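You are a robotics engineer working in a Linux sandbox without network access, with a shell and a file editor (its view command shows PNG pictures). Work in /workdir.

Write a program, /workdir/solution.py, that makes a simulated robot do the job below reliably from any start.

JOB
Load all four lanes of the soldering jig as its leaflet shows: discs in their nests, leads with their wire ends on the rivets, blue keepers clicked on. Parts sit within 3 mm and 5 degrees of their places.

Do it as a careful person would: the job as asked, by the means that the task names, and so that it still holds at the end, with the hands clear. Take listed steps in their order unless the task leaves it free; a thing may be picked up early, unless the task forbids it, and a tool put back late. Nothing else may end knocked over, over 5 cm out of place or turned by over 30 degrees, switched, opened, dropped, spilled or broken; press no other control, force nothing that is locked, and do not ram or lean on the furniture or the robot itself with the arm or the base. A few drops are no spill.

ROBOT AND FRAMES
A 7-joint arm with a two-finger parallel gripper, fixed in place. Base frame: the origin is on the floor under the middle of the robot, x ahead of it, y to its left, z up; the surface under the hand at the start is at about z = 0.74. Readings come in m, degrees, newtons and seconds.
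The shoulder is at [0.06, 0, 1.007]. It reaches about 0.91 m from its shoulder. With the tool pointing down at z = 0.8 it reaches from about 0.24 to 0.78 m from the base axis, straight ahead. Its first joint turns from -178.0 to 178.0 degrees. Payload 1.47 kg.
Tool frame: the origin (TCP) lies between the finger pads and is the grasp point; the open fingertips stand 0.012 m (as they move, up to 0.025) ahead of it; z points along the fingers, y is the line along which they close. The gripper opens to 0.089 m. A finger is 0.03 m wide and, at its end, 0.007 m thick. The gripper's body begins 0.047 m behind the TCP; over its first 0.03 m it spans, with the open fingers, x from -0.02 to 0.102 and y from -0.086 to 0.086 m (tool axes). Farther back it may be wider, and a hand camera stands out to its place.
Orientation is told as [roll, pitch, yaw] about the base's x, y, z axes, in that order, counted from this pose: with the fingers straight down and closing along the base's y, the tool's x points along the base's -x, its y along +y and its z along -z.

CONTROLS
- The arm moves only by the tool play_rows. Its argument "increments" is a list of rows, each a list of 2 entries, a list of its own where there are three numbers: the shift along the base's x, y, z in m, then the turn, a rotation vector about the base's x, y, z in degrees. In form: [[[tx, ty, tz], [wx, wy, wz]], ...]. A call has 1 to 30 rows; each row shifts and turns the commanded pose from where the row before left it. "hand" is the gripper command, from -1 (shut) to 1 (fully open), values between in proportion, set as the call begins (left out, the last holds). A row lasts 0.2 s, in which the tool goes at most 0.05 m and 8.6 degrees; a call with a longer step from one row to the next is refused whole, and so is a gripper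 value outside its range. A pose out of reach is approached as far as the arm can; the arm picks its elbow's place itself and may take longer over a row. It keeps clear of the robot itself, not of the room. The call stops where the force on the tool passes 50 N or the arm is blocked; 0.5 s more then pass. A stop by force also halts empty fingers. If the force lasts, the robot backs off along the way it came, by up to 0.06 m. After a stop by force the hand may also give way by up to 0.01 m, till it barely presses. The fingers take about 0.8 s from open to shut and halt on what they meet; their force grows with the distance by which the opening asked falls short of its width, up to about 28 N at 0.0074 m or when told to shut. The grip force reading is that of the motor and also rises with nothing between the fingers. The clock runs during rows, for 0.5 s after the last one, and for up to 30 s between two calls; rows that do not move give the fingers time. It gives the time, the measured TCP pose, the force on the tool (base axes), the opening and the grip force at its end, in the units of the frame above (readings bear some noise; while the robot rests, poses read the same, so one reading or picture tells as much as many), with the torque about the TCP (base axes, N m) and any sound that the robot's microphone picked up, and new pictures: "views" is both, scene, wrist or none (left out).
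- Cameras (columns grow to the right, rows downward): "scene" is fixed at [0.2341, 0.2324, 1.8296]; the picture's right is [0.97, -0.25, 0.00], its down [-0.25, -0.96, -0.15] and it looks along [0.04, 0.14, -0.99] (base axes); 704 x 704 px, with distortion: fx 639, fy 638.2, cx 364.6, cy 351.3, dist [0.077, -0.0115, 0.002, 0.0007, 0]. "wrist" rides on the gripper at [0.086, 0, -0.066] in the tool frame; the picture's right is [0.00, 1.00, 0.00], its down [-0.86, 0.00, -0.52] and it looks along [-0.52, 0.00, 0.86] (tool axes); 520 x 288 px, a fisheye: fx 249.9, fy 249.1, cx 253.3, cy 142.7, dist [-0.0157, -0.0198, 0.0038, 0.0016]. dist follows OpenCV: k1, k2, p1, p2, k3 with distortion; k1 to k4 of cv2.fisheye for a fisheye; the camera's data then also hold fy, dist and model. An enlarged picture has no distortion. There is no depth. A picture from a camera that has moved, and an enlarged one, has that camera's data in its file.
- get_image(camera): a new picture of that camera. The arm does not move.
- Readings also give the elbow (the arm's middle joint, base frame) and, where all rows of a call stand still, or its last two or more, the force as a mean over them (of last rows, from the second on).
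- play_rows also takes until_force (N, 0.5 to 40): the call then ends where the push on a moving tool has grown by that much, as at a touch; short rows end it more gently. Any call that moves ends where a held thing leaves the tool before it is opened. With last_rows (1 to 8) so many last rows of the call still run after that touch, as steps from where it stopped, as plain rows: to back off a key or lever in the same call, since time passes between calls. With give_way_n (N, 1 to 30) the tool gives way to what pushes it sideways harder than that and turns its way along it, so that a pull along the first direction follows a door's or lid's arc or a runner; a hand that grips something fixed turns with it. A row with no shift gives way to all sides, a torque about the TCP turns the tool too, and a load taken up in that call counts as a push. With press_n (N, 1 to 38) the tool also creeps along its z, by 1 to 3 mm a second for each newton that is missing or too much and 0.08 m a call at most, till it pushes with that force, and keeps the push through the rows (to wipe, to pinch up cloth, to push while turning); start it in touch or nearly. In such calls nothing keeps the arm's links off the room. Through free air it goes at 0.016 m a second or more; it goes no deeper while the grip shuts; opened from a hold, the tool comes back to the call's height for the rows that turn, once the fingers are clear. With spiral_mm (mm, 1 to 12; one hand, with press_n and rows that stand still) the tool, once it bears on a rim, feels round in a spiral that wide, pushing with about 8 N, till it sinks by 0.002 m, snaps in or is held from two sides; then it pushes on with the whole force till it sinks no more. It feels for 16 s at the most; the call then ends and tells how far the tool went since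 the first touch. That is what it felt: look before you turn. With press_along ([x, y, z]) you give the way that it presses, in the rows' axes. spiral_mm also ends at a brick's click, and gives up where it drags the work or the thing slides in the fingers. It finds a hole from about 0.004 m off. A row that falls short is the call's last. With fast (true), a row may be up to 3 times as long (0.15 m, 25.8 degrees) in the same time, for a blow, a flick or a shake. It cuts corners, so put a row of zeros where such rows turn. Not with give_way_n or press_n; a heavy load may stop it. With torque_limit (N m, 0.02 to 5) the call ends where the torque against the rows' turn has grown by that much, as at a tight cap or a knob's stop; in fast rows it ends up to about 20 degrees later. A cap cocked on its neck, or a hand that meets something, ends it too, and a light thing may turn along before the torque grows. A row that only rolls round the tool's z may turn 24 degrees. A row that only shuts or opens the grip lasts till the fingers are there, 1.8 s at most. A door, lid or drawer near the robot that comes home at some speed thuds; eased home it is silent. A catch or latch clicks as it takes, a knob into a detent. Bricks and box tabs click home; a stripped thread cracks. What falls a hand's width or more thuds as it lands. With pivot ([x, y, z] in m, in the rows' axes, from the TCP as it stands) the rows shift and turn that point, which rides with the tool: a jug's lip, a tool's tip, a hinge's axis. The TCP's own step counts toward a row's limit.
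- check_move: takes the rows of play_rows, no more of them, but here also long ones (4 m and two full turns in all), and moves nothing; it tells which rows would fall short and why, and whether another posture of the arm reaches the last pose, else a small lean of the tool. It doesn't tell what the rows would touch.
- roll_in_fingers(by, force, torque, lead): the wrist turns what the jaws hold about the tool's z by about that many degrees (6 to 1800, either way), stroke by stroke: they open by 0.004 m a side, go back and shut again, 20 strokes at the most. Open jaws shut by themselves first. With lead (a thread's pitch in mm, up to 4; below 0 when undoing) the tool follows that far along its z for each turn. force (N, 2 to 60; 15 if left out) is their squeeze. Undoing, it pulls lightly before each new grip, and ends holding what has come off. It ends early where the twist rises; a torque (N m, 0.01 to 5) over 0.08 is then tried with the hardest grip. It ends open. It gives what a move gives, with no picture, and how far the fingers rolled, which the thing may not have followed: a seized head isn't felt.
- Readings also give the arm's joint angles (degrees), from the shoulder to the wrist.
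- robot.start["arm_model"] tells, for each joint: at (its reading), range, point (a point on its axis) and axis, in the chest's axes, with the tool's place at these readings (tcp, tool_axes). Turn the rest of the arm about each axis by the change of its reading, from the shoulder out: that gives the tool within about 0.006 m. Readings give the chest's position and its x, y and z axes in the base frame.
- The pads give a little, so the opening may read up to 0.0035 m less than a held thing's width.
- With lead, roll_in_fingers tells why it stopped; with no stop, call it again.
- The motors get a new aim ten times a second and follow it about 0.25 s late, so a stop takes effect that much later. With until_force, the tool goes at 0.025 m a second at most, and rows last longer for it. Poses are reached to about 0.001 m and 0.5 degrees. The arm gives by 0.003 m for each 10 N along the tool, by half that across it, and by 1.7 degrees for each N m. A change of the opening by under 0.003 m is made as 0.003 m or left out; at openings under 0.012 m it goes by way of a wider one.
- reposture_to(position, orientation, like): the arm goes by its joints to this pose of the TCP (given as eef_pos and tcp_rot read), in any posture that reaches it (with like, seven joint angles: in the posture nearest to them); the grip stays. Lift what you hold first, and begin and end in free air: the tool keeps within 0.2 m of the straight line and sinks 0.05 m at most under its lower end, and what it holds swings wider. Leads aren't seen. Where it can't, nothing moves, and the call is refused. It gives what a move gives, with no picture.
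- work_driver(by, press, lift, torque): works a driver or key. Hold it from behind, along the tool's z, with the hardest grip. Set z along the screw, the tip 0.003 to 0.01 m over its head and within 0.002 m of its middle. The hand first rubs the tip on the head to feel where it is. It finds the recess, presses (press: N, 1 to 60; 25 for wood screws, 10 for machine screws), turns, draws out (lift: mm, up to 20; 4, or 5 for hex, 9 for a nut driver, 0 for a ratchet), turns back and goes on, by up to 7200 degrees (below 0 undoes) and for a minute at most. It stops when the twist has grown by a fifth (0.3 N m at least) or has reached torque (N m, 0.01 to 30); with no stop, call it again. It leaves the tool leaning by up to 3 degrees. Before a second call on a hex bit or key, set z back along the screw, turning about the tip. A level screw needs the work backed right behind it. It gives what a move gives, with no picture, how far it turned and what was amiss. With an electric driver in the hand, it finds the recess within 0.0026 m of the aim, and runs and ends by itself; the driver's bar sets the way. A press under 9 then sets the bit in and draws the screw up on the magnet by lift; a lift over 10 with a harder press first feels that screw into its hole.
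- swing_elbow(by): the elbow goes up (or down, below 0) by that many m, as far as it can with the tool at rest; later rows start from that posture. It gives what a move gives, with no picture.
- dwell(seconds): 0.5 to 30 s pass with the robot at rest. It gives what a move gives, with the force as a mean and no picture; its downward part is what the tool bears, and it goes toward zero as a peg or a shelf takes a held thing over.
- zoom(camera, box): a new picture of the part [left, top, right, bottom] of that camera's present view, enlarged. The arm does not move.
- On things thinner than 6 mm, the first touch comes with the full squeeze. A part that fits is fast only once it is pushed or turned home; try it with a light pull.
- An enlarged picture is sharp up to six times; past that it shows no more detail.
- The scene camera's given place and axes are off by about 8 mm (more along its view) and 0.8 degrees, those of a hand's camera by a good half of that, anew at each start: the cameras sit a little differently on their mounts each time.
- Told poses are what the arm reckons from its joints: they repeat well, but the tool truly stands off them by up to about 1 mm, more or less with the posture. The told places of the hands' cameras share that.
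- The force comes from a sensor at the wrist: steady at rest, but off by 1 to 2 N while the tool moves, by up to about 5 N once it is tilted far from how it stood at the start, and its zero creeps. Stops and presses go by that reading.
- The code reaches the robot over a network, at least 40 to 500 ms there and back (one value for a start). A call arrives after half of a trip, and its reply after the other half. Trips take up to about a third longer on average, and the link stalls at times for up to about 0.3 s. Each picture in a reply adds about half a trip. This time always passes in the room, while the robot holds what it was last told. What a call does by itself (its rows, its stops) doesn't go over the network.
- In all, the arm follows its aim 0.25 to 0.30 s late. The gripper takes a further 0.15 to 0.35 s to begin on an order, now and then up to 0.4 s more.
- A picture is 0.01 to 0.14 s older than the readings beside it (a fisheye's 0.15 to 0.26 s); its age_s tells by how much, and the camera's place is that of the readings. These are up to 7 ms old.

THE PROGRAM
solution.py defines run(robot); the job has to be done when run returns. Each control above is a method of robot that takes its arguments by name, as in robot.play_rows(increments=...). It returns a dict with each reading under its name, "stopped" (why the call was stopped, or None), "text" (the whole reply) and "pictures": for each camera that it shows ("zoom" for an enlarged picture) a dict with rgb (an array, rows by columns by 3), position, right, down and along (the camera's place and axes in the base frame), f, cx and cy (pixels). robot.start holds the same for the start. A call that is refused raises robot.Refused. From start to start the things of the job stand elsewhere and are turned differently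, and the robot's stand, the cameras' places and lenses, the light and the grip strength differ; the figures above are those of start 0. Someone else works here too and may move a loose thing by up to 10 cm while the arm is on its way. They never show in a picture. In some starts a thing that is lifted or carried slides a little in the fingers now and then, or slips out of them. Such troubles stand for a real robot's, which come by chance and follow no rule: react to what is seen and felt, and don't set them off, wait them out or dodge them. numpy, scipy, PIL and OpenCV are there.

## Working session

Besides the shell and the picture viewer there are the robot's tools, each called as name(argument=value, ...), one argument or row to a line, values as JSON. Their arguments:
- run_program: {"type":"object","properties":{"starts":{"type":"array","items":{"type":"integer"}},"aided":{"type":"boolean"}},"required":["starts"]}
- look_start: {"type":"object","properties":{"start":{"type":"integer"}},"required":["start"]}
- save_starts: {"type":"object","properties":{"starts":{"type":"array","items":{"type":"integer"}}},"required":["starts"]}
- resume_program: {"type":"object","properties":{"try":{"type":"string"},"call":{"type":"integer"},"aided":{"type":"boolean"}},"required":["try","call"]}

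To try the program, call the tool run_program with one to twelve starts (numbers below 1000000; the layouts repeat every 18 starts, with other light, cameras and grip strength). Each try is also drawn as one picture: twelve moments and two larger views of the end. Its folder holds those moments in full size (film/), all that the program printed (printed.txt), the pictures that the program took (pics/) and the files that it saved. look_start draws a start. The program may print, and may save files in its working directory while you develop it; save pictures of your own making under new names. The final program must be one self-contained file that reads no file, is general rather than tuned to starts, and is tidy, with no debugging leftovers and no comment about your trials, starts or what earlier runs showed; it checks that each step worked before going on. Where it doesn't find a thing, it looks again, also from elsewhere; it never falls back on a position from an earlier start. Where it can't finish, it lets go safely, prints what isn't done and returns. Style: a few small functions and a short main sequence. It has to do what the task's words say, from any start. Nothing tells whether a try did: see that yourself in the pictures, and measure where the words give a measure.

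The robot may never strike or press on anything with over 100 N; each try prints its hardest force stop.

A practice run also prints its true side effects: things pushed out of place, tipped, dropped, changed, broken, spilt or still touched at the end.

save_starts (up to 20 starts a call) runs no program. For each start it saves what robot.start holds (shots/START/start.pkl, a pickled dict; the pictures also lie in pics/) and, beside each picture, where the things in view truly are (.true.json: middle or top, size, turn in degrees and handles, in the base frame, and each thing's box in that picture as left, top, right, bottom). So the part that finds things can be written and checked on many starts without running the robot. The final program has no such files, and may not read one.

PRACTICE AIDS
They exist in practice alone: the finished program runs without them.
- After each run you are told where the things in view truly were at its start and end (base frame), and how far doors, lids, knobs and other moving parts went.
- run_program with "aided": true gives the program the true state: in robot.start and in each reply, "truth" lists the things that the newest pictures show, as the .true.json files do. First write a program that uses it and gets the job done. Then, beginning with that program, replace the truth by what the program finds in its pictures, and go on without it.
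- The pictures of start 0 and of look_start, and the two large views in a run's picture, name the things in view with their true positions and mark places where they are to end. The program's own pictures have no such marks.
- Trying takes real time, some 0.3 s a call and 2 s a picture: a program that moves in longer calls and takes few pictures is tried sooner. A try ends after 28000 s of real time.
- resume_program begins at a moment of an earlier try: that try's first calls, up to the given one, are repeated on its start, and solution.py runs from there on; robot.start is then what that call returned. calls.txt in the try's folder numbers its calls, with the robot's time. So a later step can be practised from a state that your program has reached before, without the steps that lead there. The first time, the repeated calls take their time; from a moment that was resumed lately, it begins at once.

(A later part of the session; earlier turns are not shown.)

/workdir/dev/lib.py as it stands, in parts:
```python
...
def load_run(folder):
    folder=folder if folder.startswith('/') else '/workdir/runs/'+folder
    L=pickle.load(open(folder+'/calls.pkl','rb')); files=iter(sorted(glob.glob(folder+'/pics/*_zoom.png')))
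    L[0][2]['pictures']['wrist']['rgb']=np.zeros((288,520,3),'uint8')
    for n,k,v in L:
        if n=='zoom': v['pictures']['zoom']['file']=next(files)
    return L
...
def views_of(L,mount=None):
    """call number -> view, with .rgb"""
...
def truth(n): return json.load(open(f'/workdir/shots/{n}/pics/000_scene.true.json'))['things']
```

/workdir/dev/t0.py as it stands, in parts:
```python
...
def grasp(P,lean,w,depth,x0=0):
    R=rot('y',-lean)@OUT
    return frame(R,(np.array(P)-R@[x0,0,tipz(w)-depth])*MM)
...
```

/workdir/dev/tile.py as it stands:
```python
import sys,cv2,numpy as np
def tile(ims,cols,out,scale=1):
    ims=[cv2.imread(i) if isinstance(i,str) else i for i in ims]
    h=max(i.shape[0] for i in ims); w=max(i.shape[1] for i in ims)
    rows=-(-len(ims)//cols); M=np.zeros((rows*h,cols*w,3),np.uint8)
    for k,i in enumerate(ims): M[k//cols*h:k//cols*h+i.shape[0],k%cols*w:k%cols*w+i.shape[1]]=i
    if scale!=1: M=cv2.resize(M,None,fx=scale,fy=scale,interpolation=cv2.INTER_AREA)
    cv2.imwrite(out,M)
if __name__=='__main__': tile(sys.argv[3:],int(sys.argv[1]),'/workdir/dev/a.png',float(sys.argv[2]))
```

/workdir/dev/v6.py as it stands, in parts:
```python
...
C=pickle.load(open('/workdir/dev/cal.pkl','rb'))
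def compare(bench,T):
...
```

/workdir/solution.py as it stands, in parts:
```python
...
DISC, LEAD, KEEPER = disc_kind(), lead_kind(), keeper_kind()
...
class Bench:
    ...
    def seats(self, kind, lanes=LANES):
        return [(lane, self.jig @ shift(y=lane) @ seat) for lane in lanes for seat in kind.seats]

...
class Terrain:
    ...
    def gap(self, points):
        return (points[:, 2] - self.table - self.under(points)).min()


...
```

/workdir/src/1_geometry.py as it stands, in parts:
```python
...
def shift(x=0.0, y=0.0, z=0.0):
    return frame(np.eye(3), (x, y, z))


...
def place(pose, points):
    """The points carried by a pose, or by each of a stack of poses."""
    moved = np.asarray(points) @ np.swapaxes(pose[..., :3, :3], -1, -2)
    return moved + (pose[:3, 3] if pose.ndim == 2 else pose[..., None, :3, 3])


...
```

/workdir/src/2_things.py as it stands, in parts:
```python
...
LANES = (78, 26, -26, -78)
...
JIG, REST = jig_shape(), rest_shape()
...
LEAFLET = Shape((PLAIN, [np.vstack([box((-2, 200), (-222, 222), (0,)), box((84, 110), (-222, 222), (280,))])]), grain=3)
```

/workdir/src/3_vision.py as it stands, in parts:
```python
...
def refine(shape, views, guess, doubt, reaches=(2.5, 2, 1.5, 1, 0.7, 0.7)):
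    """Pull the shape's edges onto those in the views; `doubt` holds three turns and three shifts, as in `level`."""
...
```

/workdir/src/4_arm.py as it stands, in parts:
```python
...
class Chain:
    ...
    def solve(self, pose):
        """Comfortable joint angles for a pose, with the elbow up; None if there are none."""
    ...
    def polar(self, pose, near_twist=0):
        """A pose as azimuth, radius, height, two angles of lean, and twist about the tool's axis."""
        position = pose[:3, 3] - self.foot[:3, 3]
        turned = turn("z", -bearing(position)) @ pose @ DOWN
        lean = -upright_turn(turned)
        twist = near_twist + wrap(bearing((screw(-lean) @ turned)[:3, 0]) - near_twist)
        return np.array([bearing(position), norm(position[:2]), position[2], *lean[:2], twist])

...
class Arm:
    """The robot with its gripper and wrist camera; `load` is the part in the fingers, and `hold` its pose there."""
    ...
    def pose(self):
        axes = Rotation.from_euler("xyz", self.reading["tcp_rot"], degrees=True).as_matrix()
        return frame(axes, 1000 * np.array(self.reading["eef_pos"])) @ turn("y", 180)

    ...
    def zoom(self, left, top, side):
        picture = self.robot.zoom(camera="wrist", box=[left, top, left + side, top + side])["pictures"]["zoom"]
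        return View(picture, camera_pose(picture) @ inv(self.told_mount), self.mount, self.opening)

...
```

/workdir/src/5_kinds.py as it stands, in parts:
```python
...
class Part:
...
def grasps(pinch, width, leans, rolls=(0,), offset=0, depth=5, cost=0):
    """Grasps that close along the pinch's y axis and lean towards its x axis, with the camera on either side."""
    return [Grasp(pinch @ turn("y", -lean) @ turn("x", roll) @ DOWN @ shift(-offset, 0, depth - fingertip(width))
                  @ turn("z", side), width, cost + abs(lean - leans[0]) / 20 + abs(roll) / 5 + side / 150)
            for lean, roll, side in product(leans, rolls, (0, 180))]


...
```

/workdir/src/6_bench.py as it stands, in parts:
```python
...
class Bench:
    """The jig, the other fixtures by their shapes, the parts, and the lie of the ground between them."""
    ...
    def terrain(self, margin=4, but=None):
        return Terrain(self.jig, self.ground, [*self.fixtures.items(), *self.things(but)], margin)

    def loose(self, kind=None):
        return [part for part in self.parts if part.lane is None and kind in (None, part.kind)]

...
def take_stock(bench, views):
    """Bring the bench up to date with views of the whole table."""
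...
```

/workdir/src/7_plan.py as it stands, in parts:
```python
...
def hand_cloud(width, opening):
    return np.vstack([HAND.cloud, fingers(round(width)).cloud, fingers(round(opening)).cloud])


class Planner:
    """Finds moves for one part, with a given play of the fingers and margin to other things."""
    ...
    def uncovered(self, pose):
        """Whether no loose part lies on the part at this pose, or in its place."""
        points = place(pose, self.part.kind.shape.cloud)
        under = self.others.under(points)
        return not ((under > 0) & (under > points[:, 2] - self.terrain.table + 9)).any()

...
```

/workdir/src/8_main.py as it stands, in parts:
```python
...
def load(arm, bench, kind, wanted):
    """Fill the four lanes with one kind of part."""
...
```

```bash
cd /workdir; cat src/7_*.py src/8_*.py; cat dev/hook.py dev/lib.py dev/p1.py
```

```text
# ---------------------------------------------------------------- choosing the next move

# How far the fingers open beyond a part's width, and how far they keep from other things: roomy, or else tight.
FITS = ((14, 4), (7, 1))


@dataclass
class Move:
    """A part to be taken to a lane, or else to a better place, where it will then settle."""
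    part: Part
    grasp: Grasp
    opening: float
    goal: np.ndarray
    settled: np.ndarray
    lane: float = None


@lru_cache(maxsize=None)
def hand_cloud(width, opening):
    return np.vstack([HAND.cloud, fingers(round(width)).cloud, fingers(round(opening)).cloud])


class Planner:
    """Finds moves for one part, with a given play of the fingers and margin to other things."""

    def __init__(self, arm, bench, part, play, margin):
        self.chain, self.bench, self.part, self.play = arm.chain, bench, part, play
        self.terrain = bench.terrain(margin, but=part)
        self.others = Terrain(bench.jig, 0 * bench.ground, [(other.kind.shape, other.pose)
                                                            for other in bench.loose() if other is not part], 1)

    def allows(self, pose, grasp):
        """Whether the hand can come down on the part at this pose, and shut and open there."""
        tool = pose @ grasp.pose
        return (tool[2, 2] < -0.4 and abs(self.chain.polar(tool)[3]) < 35
                and self.terrain.gap(place(tool, hand_cloud(grasp.width, grasp.width + self.play))) > 0.7
                and all(self.chain.solve(shift(z=rise) @ tool) is not None for rise in (0, 70)))

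    def uncovered(self, pose):
        """Whether no loose part lies on the part at this pose, or in its place."""
        points = place(pose, self.part.kind.shape.cloud)
        under = self.others.under(points)
        return not ((under > 0) & (under > points[:, 2] - self.terrain.table + 9)).any()

    def grasps(self, dearest=np.inf):
        ranked = sorted(self.part.kind.grasps, key=lambda grasp: grasp.cost + self.part.mishaps[grasp])
        return (grasp for grasp in ranked if grasp.cost < dearest and self.allows(self.part.pose, grasp))

    def to_lane(self):
        part, jig = self.part, self.bench.jig
        lanes = sorted(self.bench.empty_lanes(part.kind), key=lambda y: -abs(y - (inv(jig) @ part.pose)[1, 3]))
        seats = [(lane, jig @ shift(y=lane) @ seat) for lane, seat in product(lanes, part.kind.seats)]
        seats = [(lane, seat) for lane, seat in seats if self.uncovered(seat)]
        for grasp in self.grasps(FIT_FOR_LANES) if seats else ():
            for lane, seat in sorted(seats, key=lambda item: abs(self.chain.polar(item[1] @ grasp.pose)[5]) > 90):
                if self.allows(seat, grasp):
                    return Move(part, grasp, grasp.width + self.play, seat, seat, lane)

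    def free_places(self, axes):
        """Poses with these axes, seen from the arm's foot, in which the part touches free ground; the best first."""
        cloud = self.part.kind.shape.cloud
        for spot in self.spots:
            pose = spot @ axes @ shift(*np.negative(self.part.kind.heart))
            points = place(pose, cloud[::len(cloud) // 150])
            under = self.floor.under(points)
            if under.min() >= 0 and under.max() < PLATE_TOP + 1 and (np.ptp(under) < 1 or self.part.kind is LEAD):
                yield shift(z=self.floor.table + under.max() - place(pose, cloud)[:, 2].min()) @ pose

    @cached_property
    def floor(self):
        return self.bench.terrain(14, but=self.part)

    @cached_property
    def spots(self):
        spots = [self.chain.unpolar([azimuth, radius, 0, 0, 0, 0]) @ DOWN
                 for azimuth, radius in product(range(-165, 166, 3), range(400, 680, 25))]
        points = np.array(spots)[:, :3, 3]
        costs = (norm(points[:, :2] - self.part.pose[:2, 3], axis=1) / 2 + RANDOM.uniform(0, 30, len(spots))
                 + abs(norm(points - self.chain.foot[:3, 3], axis=1) - 540))
        under = self.floor.under(points)
        return [spots[k] for k in costs.argsort() if 0 <= under[k] < PLATE_TOP + 1]

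    def aside(self, grasps):
        """A move to a free place where the part is easy to take again, upright if that can be managed."""
        part = self.part
        righting = screw(upright_turn(part.pose))
        slant = frame(inv(righting @ part.pose)[:3, :3] @ part.pose[:3, :3], 0)
        slants = [(np.eye(4), np.eye(4))] if tilt(slant) < 45 else [
            (between(np.eye(4), slant, TIPPING / tilt(slant)), np.eye(4)), (slant, slant)]
        handy = [grasp for grasp in part.kind.grasps if grasp.cost < 1]
        for (released, settled), grasp in product(slants, grasps):
            def awkwardness(heading):
                *_, sideways, inward, twist = self.chain.polar(self.spots[0] @ heading @ released @ grasp.pose)
                return abs(sideways) + max(inward, 0) + abs(twist) / 20

            for heading in sorted((turn("z", angle) for angle in range(0, 360, 20)), key=awkwardness)[:12]:
                for goal in islice(self.free_places(heading @ released), 25):
                    after = goal @ inv(released) @ settled
                    if self.allows(goal, grasp) and any(self.allows(after, again) for again in handy):
                        return Move(part, grasp, grasp.width + self.play, goal, after)


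def plan(arm, bench, kind, parts):
    """The next move towards filling the lanes with this kind: straight there, or else by way of a better place."""
    planners = [Planner(arm, bench, part, *sizes) for sizes, part in product(FITS, parts)]
    planners = [planner for planner in planners if planner.uncovered(planner.part.pose)]
    seats = [bench.jig @ shift(y=lane) @ kind.seats[0] for lane in bench.empty_lanes(kind)]

    def urgency(planner):
        blocking = Terrain(bench.jig, 0 * bench.ground, [(planner.part.kind.shape, planner.part.pose)], 12)
        in_the_way = any(blocking.under(place(seat, kind.shape.corners)).any() for seat in seats)
        return in_the_way, planner.part.kind is kind

    for planner in planners:
        if planner.part.kind is kind and (move := planner.to_lane()):
            return move
    for planner in sorted(planners, key=urgency, reverse=True):
        if move := planner.aside(list(islice(planner.grasps(), 6))):
            return move
    raise Trouble(f"no {kind.name} can be taken to a lane")


# ---------------------------------------------------------------- handling the parts

def seat_error(kind, pose, seat):
    """How far a pose is off a seat, in millimetres and degrees."""
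    return (norm(place(pose, kind.shape.middle) - place(seat, kind.shape.middle)), norm(turn_vector(inv(seat) @ pose)))


def jig_as_seen(bench, views):
    return refine(JIG, views, bench.jig, (0.1, 0.1, 0.2, 1, 1, 0.4), (2, 1.5, 1, 0.7))


def examine(arm, bench, part, tool):
    """Measure a part closely from two places, with the hand turned about as it is to hold it; gives the views."""
    target, terrain, views = place(part.pose, part.kind.focus), bench.terrain(), []
    overhead = turn("z", bearing(target - arm.chain.foot[:3, 3])) @ turn("y", -31) @ DOWN
    for axes, distance, side in product((frame(tool[:3, :3], 0), overhead), (175, 240), (0, 65, -65)):
        pose = arm.facing(target, axes, distance, -5) @ shift(y=side)
        if len(views) < 2 and arm.route(pose, terrain):
            arm.travel(pose, terrain)
            views.append(arm.look(np.vstack([place(part.pose, part.kind.shape.corners) + side
                                             for side in box(*[(-12, 12)] * 3)])))
            views[-1].covers += bench.things(but=part)
    pose = locate(part.kind, views, level(part.pose, part.kind.heart)) if len(views) == 2 else None
    if pose is None:
        raise Trouble(f"the {part.kind.name} is not where it was")
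    part.pose = pose
    return views


def pick(arm, bench, move):
    part, tool = move.part, move.part.pose @ move.grasp.pose
    arm.grip(move.opening)
    arm.travel(shift(z=22) @ tool, bench.terrain(1, but=part))
    if not arm.follow([tool], step=5, until_force=4) and arm.pose[2, 3] > tool[2, 3] + 1.5:
        raise Trouble(f"the fingers met something on their way to the {part.kind.name}")
    arm.grip(0)
    arm.load, arm.hold = part, inv(arm.pose) @ part.pose
    arm.hold[1, 3] -= (arm.hold @ move.grasp.pose)[1, 3]
    if abs(arm.opening - move.grasp.width) > 2:
        arm.load = None
        arm.grip(move.opening)
        raise Trouble(f"the fingers did not shut squarely on the {part.kind.name}")
    arm.go([shift(z=20) @ arm.aim], step=10)


def measure_hold(arm, bench, goal):
    """See how the part sits in the fingers; gives the view."""
    kind, guess = arm.load.kind, arm.pose @ arm.hold
    if arm.opening < 5:
        raise Trouble(f"the {kind.name} slipped out of the fingers")
    view = arm.look(np.vstack([place(pose, kind.shape.corners) + side
                               for pose in (guess, goal) for side in box(*[(-10, 10)] * 3)]))
    guess = view.tool @ arm.hold
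    spot = level(guess, kind.focus)
    pose = fit(kind.shape, [view], spot, kind.slide, [inv(spot) @ guess])
    if likeness(kind.shape, [view], pose) < 0.25:
        raise Trouble(f"the {kind.name} has turned in the fingers")
    arm.hold = inv(view.tool) @ pose
    view.covers += [(kind.shape, pose), *bench.things(but=arm.load)]
    return view


def click_on(arm, tool):
    """Feel for the pins, then press the keeper home."""
    if arm.pose[2, 3] > tool[2, 3] + 4:
        arm.wait(5, press_n=12, spiral_mm=4)
    if arm.pose[2, 3] > tool[2, 3] + 4:
        raise Trouble("the keeper did not go onto its pins")
    arm.heard = ""
    arm.wait(8, press_n=32)
    arm.aim = arm.pose


def put(arm, bench, move):
    part, goal = move.part, move.goal
    terrain = bench.terrain(1, but=part)
    arm.travel(shift(z=20) @ goal @ inv(arm.hold), terrain)
    view = measure_hold(arm, bench, goal)
    if move.lane is not None:
        goal = jig_as_seen(bench, [view]) @ inv(bench.jig) @ goal
    tool = goal @ inv(arm.hold)
    if terrain.gap(place(tool, hand_cloud(move.grasp.width, move.opening))) < -1 or arm.chain.solve(tool) is None:
        raise Trouble(f"the {part.kind.name} has slid too far in the fingers")
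    arm.go([shift(z=17) @ tool] * 2, step=5)
    arm.follow([shift(z=-1) @ tool], step=4, until_force=3)
    if part.kind is KEEPER and move.lane is not None:
        click_on(arm, tool)
    arm.grip(move.opening)
    arm.load, part.pose = None, move.settled
    arm.go([shift(z=25) @ arm.aim], step=12)


def check(arm, bench, move):
    """Make sure that the part sits in its lane."""
    part, kind = move.part, move.part.kind
    views = examine(arm, bench, part, move.goal @ move.grasp.pose)
    for view in views:
        view.covers.append((kind.shape, part.pose))
    lane = jig_as_seen(bench, views) @ shift(y=move.lane)
    off, askew = min((seat_error(kind, part.pose, lane @ seat) for seat in kind.seats), key=lambda error: error[1])
    if off > 2.2 or askew > 4:
        raise Trouble(f"the {kind.name} is {off:.1f} mm and {askew:.1f} degrees off its place")
    if kind is KEEPER and not arm.heard.endswith(("snap", "click")):
        raise Trouble("the keeper did not click")
    part.pose, part.lane = move.goal, move.lane


def advance(arm, bench, kind):
    """Make one move towards filling the lanes with this kind of part."""
    move = plan(arm, bench, kind, bench.loose())
    examine(arm, bench, move.part, move.part.pose @ move.grasp.pose)
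    move = plan(arm, bench, kind, [move.part])
    move.part.mishaps[move.grasp] += 0.7
    pick(arm, bench, move)
    put(arm, bench, move)
    if move.lane is not None:
        check(arm, bench, move)


def let_go(arm, bench):
    """Set down what the fingers still hold, and rise."""
    if arm.load and arm.opening > 5:
        grasp = Grasp(inv(arm.hold), arm.opening, 0)
        arm.load.pose = arm.pose @ arm.hold
        move = Planner(arm, bench, arm.load, *FITS[0]).aside([grasp])
        if move:
            arm.travel(shift(z=25) @ move.goal @ grasp.pose, bench.terrain(1, but=arm.load))
        arm.follow([shift(z=-80) @ arm.aim], step=5, until_force=3)
        arm.grip(arm.opening + 14)
    arm.load = None
    arm.follow([shift(z=40) @ arm.aim], step=15)


def load(arm, bench, kind, wanted):
    """Fill the four lanes with one kind of part."""
    for _ in range(24):
        try:
            if bench.empty_lanes(kind):
                advance(arm, bench, kind)
            if not bench.empty_lanes(kind):
                survey(arm, bench, wanted)
                if not bench.empty_lanes(kind):
                    return
        except Trouble as trouble:
            print(f"Trying again: {trouble}.")
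            let_go(arm, bench)
            survey(arm, bench, [kind])
    raise Trouble(f"the {kind.name}s could not all be loaded")


def run(robot):
    arm = Arm(robot)
    bench = calibrate(arm, *find_jig(arm))
    survey(arm, bench, [DISC, LEAD])
    load(arm, bench, DISC, [LEAD])
    load(arm, bench, LEAD, [KEEPER])
    load(arm, bench, KEEPER, [])


# ---- development recorder
import pickle as _pickle, time as _time, traceback as _tb
_run = run
LOG = []
def note(*a):
    open("log.txt", "a").write("%6.1f " % _T[0] + " ".join(str(x) for x in a) + "\n")
_T = [0.0]
class _Rec:
    def __init__(s, r): s.r, s.start, s.Refused = r, r.start, r.Refused; LOG.append(("start", {}, s.slim(r.start)))
    def slim(s, v): return {**v, "pictures": {k: {**p, "rgb": None} for k, p in v.get("pictures", {}).items()}}
    def __getattr__(s, n):
        def f(**k):
            v = getattr(s.r, n)(**k); LOG.append((n, k, s.slim(v))); _T[0] = v.get("time_s", _T[0])
            if v.get("stopped") or v.get("heard"): note("  call", len(LOG) - 1, n, {a: b for a, b in k.items() if a != "increments"}, str(v.get("stopped"))[:150], v.get("heard"))
            return v
        return f
def run(robot):
    np.set_printoptions(precision=1, suppress=True, linewidth=200)
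    t = _time.process_time()
    try: _run(_Rec(robot))
    except Exception: print(_tb.format_exc()[-900:])
    finally:
        _pickle.dump(LOG, open("calls.pkl", "wb")); print("sim %.0f cpu %.0f calls %d pics %d" % (_T[0], _time.process_time() - t, len(LOG), sum(c[0] == "zoom" for c in LOG)))
import glob,pickle,json,sys,time,re
sys.path.insert(0,'/workdir/dev')
from tile import tile
exec(''.join(open(f).read() for f in sorted(glob.glob('/workdir/src/[1-9]_*.py'))))
np.set_printoptions(precision=2,suppress=True,linewidth=170)
def draw(view,rgb,things,count=900):
    im=(255*(rgb[:,:,::-1]/255.)**.8).astype('uint8').copy()
    for shape,pose,col in things:
        P,_,_=view.outline(shape,pose,count)
        for u in view.project(P): im[int(round(u[1])),int(round(u[0]))]=col
    return im
import os
def load_run(folder):
    folder=folder if folder.startswith('/') else '/workdir/runs/'+folder
    L=pickle.load(open(folder+'/calls.pkl','rb')); files=iter(sorted(glob.glob(folder+'/pics/*_zoom.png')))
    L[0][2]['pictures']['wrist']['rgb']=np.zeros((288,520,3),'uint8')
    for n,k,v in L:
        if n=='zoom': v['pictures']['zoom']['file']=next(files)
    return L
def picture(v):
    p=dict(v['pictures']['zoom']); p['rgb']=cv2.imread(p['file'])[:,:,::-1].copy(); return p
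class Replay:
    Refused=ValueError
    def __init__(s,folder): s.L=load_run(folder); s.start=s.L[0][2]; s.i=0
    def __getattr__(s,n):
        def f(**k):
            s.i+=1; m,_,v=s.L[s.i]; assert m==n,(s.i,m,n)
            return {**v,'pictures':{'zoom':picture(v)}} if n=='zoom' else v
        return f
def views_of(L,mount=None):
    """call number -> view, with .rgb"""
    class R: start=L[0][2]
    a=Arm(R); out={}; w=89
    for i,(n,k,v) in enumerate(L):
        w=1000*v.get('width',w/1000)
        if n=='zoom':
            p=picture(v); out[i]=View(p,camera_pose(p)@inv(a.told_mount),a.told_mount if mount is None else mount,w); out[i].rgb=p['rgb']
    return a,out
def truth(n): return json.load(open(f'/workdir/shots/{n}/pics/000_scene.true.json'))['things']
exec(open('/workdir/dev/v6.py').read().split("if __name__")[0])
def desc(m,a,b):
    t=m.part.pose@m.grasp.pose; g=m.goal@m.grasp.pose
    return '%s c%.1f o%d lane %s pick %s put %s q7 %d %d'%(m.part.kind.name,m.grasp.cost,m.opening-m.grasp.width,m.lane,a.chain.polar(t).round().astype(int)[[1,3,4,5]],a.chain.polar(g).round().astype(int)[[1,3,4,5]],a.chain.solve(t)[6],a.chain.solve(g)[6])
def dry(a,b,verbose=True):
    for kind in (DISC,LEAD,KEEPER):
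        for i in range(14):
            if not b.empty_lanes(kind) or not b.loose(kind): break
            t=time.time()
            try: m=plan(a,b,kind,b.loose())
            except Trouble as e: print('   FAIL',e); break
            if verbose or m.grasp.cost>.5 or (m.lane is None and kind is not KEEPER) or m.opening-m.grasp.width<10 or time.time()-t>3: print('   %.1fs'%(time.time()-t),desc(m,a,b))
            m.part.pose,m.part.lane=m.settled,m.lane
if __name__=='__main__':
  for n in map(int,sys.argv[1:]):
    m,j=C[n]; a,V=views_of(load_run(f'011_start{n}'),m); V=list(V.values())[4:8]; b=Bench(j,a.chain.foot); t=time.time()
    for pair in (V[:2],V[2:]):
        seen=refine(JIG,pair,j,(0.15, 0.15, 0.3, 2, 2, 1))
        for v in pair: v.camera=j@inv(seen)@v.camera
    take_stock(b,V); print(n,'%.1fs'%(time.time()-t),compare(b,truth(n))); dry(a,b,n==0)
```

View /workdir/start0/pics/000_scene.png

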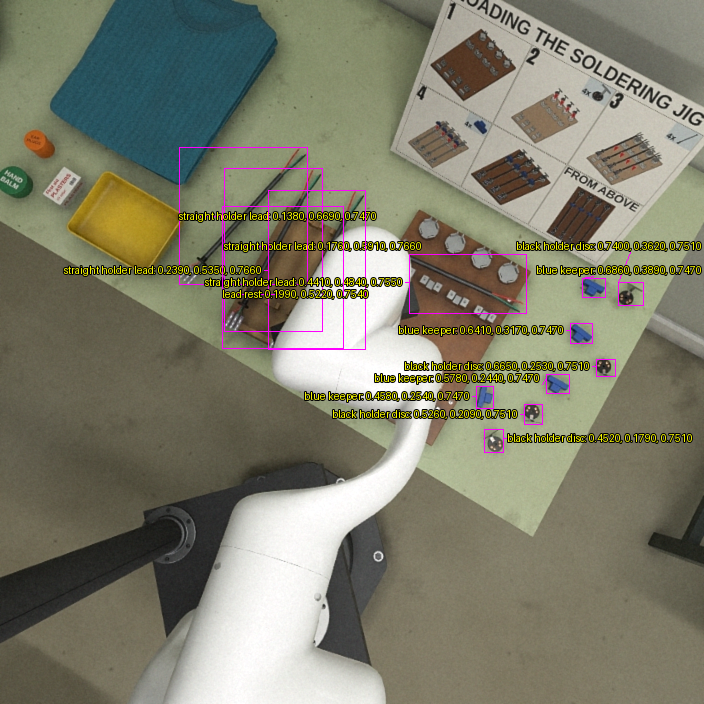

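```bash
cd /workdir; cat dev/v6.py dev/tile.py; ls runs; ls runs/011_start4 runs/011_start4/pics; ls dev/*.png; nproc
```

```text
exec(open('/workdir/dev/lib.py').read())
C=pickle.load(open('/workdir/dev/cal.pkl','rb'))
def compare(bench,T):
    out=[]
    for t in T:
        kind={'black holder disc':DISC,'straight holder lead':LEAD,'blue keeper':KEEPER}.get(t['name'])
        if not kind: continue
        c=1000*np.array(t['centre']); P=[p for p in bench.parts if p.kind is kind]
        if not P: out.append(kind.name[0]+' none'); continue
        mid={DISC:(3.3,0,10.5),LEAD:(112.5,0,0),KEEPER:(0,0,10.4)}[kind]
        p=min(P,key=lambda p:norm(place(p.pose,mid)-c)); e=place(p.pose,mid)-c
        yaw=bearing(p.pose[:3,0])-180 if kind is DISC else bearing(p.pose[:3,0])-90 if kind is LEAD else bearing(p.pose[:3,2])+90
        out.append('%s %d,%d,%d/%d/%d'%(kind.name[0],*e.round(),round(wrap(yaw-t['yaw'])),tilt(p.pose)))
    return ' | '.join(sorted(out))
if __name__=='__main__':
  ims=[]
  for n in map(int,sys.argv[1:]):
    m,j=C[n]; a,V=views_of(load_run(f'011_start{n}'),m); V=list(V.values())[4:8]; b=Bench(j,a.chain.foot); t=time.time()
    for pair in (V[:2],V[2:]):
        seen=refine(JIG,pair,j,(0.15, 0.15, 0.3, 2, 2, 1))
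        for v in pair: v.camera=j@inv(seen)@v.camera
    take_stock(b,V); print(n,'%.1fs'%(time.time()-t),compare(b,truth(n))); print('     ',['%.2f'%likeness(p.kind.shape,V,p.pose) for p in b.parts], (inv(j)@b.fixtures[LEAFLET])[:2,3], REST in b.fixtures and b.fixtures[REST][:2,3])
    h=b.terrain(1).heights; im=cv2.applyColorMap(np.uint8(np.clip(h*3+30,0,255)*(h>=0)),cv2.COLORMAP_TURBO); ims.append(np.rot90(im[::-1][60:1060,200:900][::-1],1)[:,::-1].copy())
  tile(ims,4,'/workdir/dev/a.png',.48)
import sys,cv2,numpy as np
def tile(ims,cols,out,scale=1):
    ims=[cv2.imread(i) if isinstance(i,str) else i for i in ims]
    h=max(i.shape[0] for i in ims); w=max(i.shape[1] for i in ims)
    rows=-(-len(ims)//cols); M=np.zeros((rows*h,cols*w,3),np.uint8)
    for k,i in enumerate(ims): M[k//cols*h:k//cols*h+i.shape[0],k%cols*w:k%cols*w+i.shape[1]]=i
    if scale!=1: M=cv2.resize(M,None,fx=scale,fy=scale,interpolation=cv2.INTER_AREA)
    cv2.imwrite(out,M)
if __name__=='__main__': tile(sys.argv[3:],int(sys.argv[1]),'/workdir/dev/a.png',float(sys.argv[2]))
002_start1
003_start4
004_start4
005_start4
006_start4
008_start4
009_start4
010_start0
010_start1
010_start11
010_start13
010_start15
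010_start2
010_start3
010_start5
010_start6
010_start7
010_start8
010_start9
011_start0
011_start1
011_start2
011_start3
011_start4
011_start5
011_start6
011_start9
runs/011_start4:
calls.pkl
calls.txt
film
film.png
pics
printed.txt
solution.py

runs/011_start4/pics:
000_scene.json
000_scene.png
000_wrist.json
000_wrist.png
005_zoom.json
005_zoom.png
006_zoom.json
006_zoom.png
009_zoom.json
009_zoom.png
012_zoom.json
012_zoom.png
015_zoom.json
015_zoom.png
016_zoom.json
016_zoom.png
018_zoom.json
018_zoom.png
019_zoom.json
019_zoom.png
dev/a.png
dev/b.png
dev/m0.png
dev/m1.png
dev/m2.png
dev/m3.png
dev/m4.png
2
```

```bash
cd /workdir; cat > dev/cache.py <<'E'
exec(open('/workdir/dev/v6.py').read().split("if __name__")[0])
out={}
for n in map(int,sys.argv[1:]):
    m,j=C[n]; a,V=views_of(load_run(f'011_start{n}'),m); V=list(V.values())[4:8]; b=Bench(j,a.chain.foot); t=time.time()
    for pair in (V[:2],V[2:]):
        seen=refine(JIG,pair,j,(0.15, 0.15, 0.3, 2, 2, 1))
        for v in pair: v.camera=j@inv(seen)@v.camera
    take_stock(b,V); print(n,'%.1fs'%(time.time()-t),compare(b,truth(n)))
    pickle.dump(dict(start=a.robot.start,mount=m,jig=j,ground=b.ground,leaflet=b.fixtures[LEAFLET],rest=b.fixtures.get(REST),parts=[(p.kind.name,p.pose) for p in b.parts]),open(f'/workdir/dev/bench{n}.pkl','wb'))
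E
(OMP_NUM_THREADS=1 python3 dev/cache.py 0 1 2 3 &  OMP_NUM_THREADS=1 python3 dev/cache.py 4 5 6 9; wait)
cat >> dev/lib.py <<'E'
def bench_of(n):
    d=pickle.load(open(f'/workdir/dev/bench{n}.pkl','rb'))
    class R: start=d['start']
    a=Arm(R); a.mount=d['mount']; b=Bench(d['jig'],a.chain.foot); b.ground=d['ground']; b.fixtures[LEAFLET]=d['leaflet']
    if d['rest'] is not None: b.fixtures[REST]=d['rest']
    b.parts=[Part({k.name:k for k in (DISC,LEAD,KEEPER)}[k],p) for k,p in d['parts']]
    return a,b
def hmap(b):
    h=b.terrain(1).heights; im=cv2.applyColorMap(np.uint8(np.clip(h*3+30,0,255)*(h>=0)),cv2.COLORMAP_TURBO); return np.rot90(im[::-1][60:1060,200:900][::-1],1)[:,::-1].copy()
E
python3 - <<'E'
exec(open('/workdir/dev/lib.py').read())
tile([hmap(bench_of(n)[1]) for n in (0,1,2,3,4,5,6,9)],3,'/workdir/dev/a.png',.5)
E
```

```text
0 13.0s d -1,0,0/-1/2 | d -2,0,0/-1/1 | d -2,0,0/2/1 | d -2,1,0/1/1 | k -1,-1,-2/0/86 | k -1,0,0/0/89 | k -1,0,0/0/92 | k -1,0,1/0/93 | l -1,0,0/0/2 | l -2,-1,-1/0/0 | l -2,-1,0/0/8 | l -2,0,0/1/6
1 13.3s d -1,2,2/-1/1 | d -2,1,0/0/0 | d -2,1,1/0/2 | d -2,2,1/0/3 | k -1,0,0/0/89 | k -1,1,1/-1/89 | k -1,2,0/1/93 | k -1,2,1/-1/89 | l -1,-1,0/0/4 | l -1,0,0/0/0 | l -1,0,0/0/3 | l -1,1,0/0/9
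2 13.2s d -1,-2,0/-1/1 | d -1,-2,0/-1/3 | d -2,0,1/1/3 | d 0,1,0/0/0 | k -1,-1,0/-1/86 | k -1,-1,0/-1/91 | k -1,0,0/0/90 | k -1,1,1/1/91 | l 0,0,0/-1/3 | l 0,0,0/0/6 | l 1,0,1/0/6 | l 1,2,-1/0/1
3 13.8s d -1,1,0/-1/1 | d -1,1,0/0/3 | d -1,1,0/1/2 | d -1,2,0/2/4 | k -1,-1,0/0/88 | k -1,0,-1/0/86 | k -1,0,1/0/91 | k -1,1,1/-3/91 | l -1,0,0/0/1 | l 0,0,0/0/1 | l 0,0,0/0/1 | l 1,1,-1/0/4
4 13.1s d 1,1,-1/1/3 | d 1,1,0/-1/1 | d 1,1,0/2/2 | d 2,1,1/1/1 | k 1,0,0/0/87 | k 1,0,0/0/88 | k 1,1,0/1/90 | k 1,1,0/1/93 | l 1,0,0/0/8 | l 1,1,-1/0/0 | l 1,1,1/0/2 | l 2,1,-1/0/7
5 13.6s d -1,1,0/2/1 | d 0,1,1/-1/3 | d 0,1,1/-2/3 | d 0,2,1/0/2 | k 0,0,0/0/92 | k 0,0,0/1/93 | k 0,1,1/0/89 | k 0,1,1/1/92 | l -1,1,-1/0/4 | l 0,0,1/0/5 | l 0,1,-1/0/4 | l 1,0,-3/0/9
6 13.5s d -1,0,1/-2/1 | d -1,1,1/2/0 | d 0,-1,0/-2/0 | d 0,-2,0/-1/0 | k 0,-1,1/0/87 | k 0,-2,0/0/93 | k 0,-2,1/0/89 | k 1,-2,1/0/87 | l 1,-1,0/-1/7 | l 1,0,0/-1/0 | l 1,1,-1/0/3 | l 3,1,-1/1/6
9 13.5s d -1,1,0/1/0 | d -1,1,0/1/6 | d -1,2,0/-1/2 | d -2,1,0/-1/1 | k -1,0,0/0/93 | k -1,1,0/1/91 | k -2,2,1/-1/87 | k 0,0,-2/0/93 | l -1,0,0/-1/0 | l -1,0,1/-1/8 | l -1,1,0/0/5 | l 0,1,1/-1/8
```

View /workdir/dev/a.png

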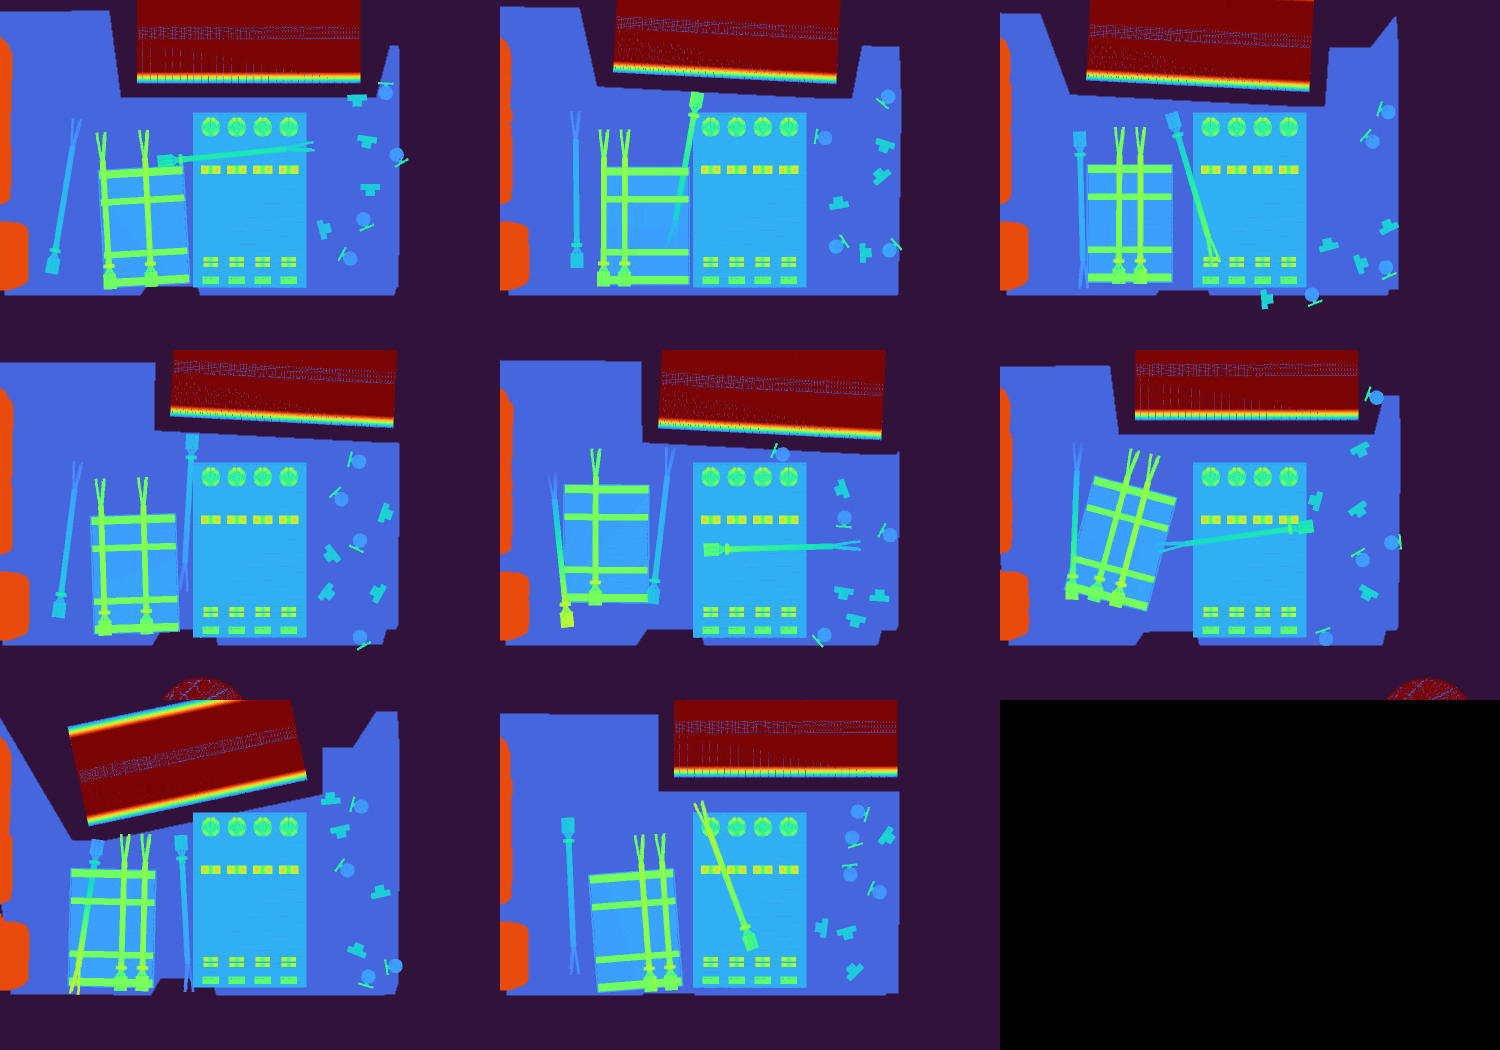

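```bash
cd /workdir; python3 - <<'E'
exec(open('/workdir/dev/lib.py').read())
print([t['name'] for t in truth(6)])
fs=sorted(glob.glob('runs/011_start6/pics/*zoom.png'))
tile(['shots/6/pics/000_scene.png']+fs[4:8],3,'/workdir/dev/a.png',.6)
E
```

```text
['black holder disc', 'straight holder lead', 'black holder disc', 'straight holder lead', 'black holder disc', 'straight holder lead', 'black holder disc', 'straight holder lead', 'blue keeper', 'blue keeper', 'blue keeper', 'blue keeper']
```

View /workdir/dev/a.png

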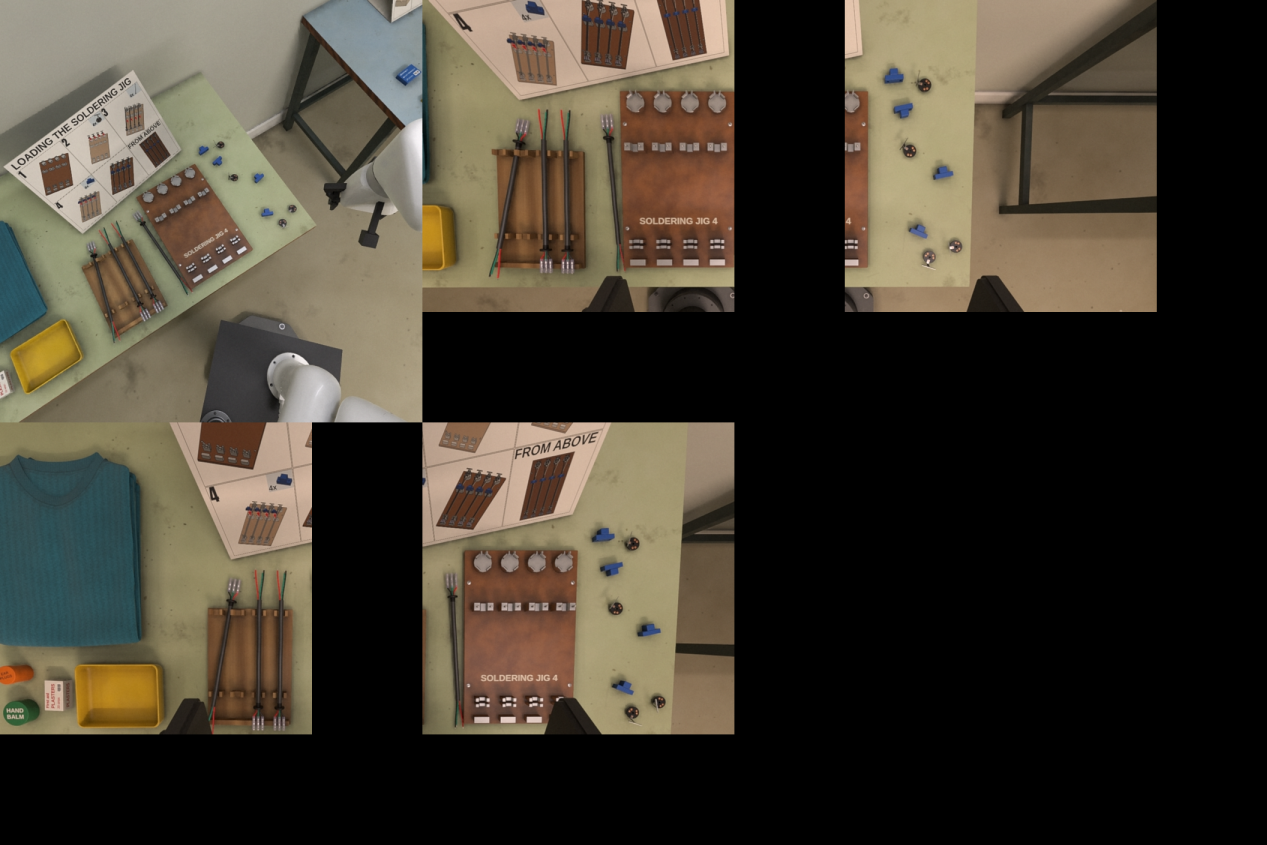

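```bash
cd /workdir; cat > dev/p2.py <<'E'
exec(open('/workdir/dev/lib.py').read())
def why(P,pose,grasp):
    tool=pose@grasp.pose
    return 'z%.2f side%.0f gap%.1f ik%s'%(tool[2,2],P.chain.polar(tool)[3],P.terrain.gap(place(tool, hand_cloud(grasp.width, grasp.width + P.play))),[P.chain.solve(shift(z=r)@tool) is not None for r in (0,70)])
a,b=bench_of(3)
for p,l in zip(b.loose(DISC),LANES): p.pose=b.jig@shift(y=l)@DISC.seats[0]; p.lane=l
for p in b.loose(LEAD):
    P=Planner(a,b,p,*FITS[0]); g=LEAD.grasps[0]
    print((inv(b.jig)@p.pose)[:3,3],P.uncovered(p.pose),why(P,p.pose,g),len(list(P.grasps(FIT_FOR_LANES))))
    for l in LANES[:2]:
        seat=b.jig@shift(y=l)@LEAD.seats[0]; print('    ',P.uncovered(seat),why(P,seat,g))
for p,l in zip(b.loose(LEAD),LANES): p.pose=b.jig@shift(y=l)@LEAD.seats[0]; p.lane=l
p=b.loose(KEEPER)[0]; P=Planner(a,b,p,*FITS[0])
for s in KEEPER.seats:
  for g in KEEPER.grasps[:2]: seat=b.jig@shift(y=26)@s; print(P.uncovered(seat),why(P,seat,g))
E
python3 dev/p2.py
```

```text
[-149.65  377.33    9.56] True z-1.00 side0 gap2.2 ik[True, True] 20
     True z-1.00 side-0 gap15.6 ik[True, True]
     True z-1.00 side-0 gap15.6 ik[True, True]
[-185.5   290.54   26.28] True z-1.00 side-1 gap13.1 ik[True, True] 13
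     True z-1.00 side-0 gap15.6 ik[True, True]
     True z-1.00 side-0 gap15.6 ik[True, True]
[-182.74  206.89   24.86] True z-1.00 side1 gap12.4 ik[True, True] 12
     True z-1.00 side-0 gap15.6 ik[True, True]
     True z-1.00 side-0 gap15.6 ik[True, True]
[124.7  117.     7.88] True z-1.00 side-4 gap-7.5 ik[True, True] 0
     True z-1.00 side-0 gap15.6 ik[True, True]
     True z-1.00 side-0 gap15.6 ik[True, True]
True z-1.00 side-0 gap1.5 ik[True, True]
True z-1.00 side0 gap1.5 ik[True, False]
True z-1.00 side0 gap1.5 ik[True, False]
True z-1.00 side-0 gap1.5 ik[True, True]
```

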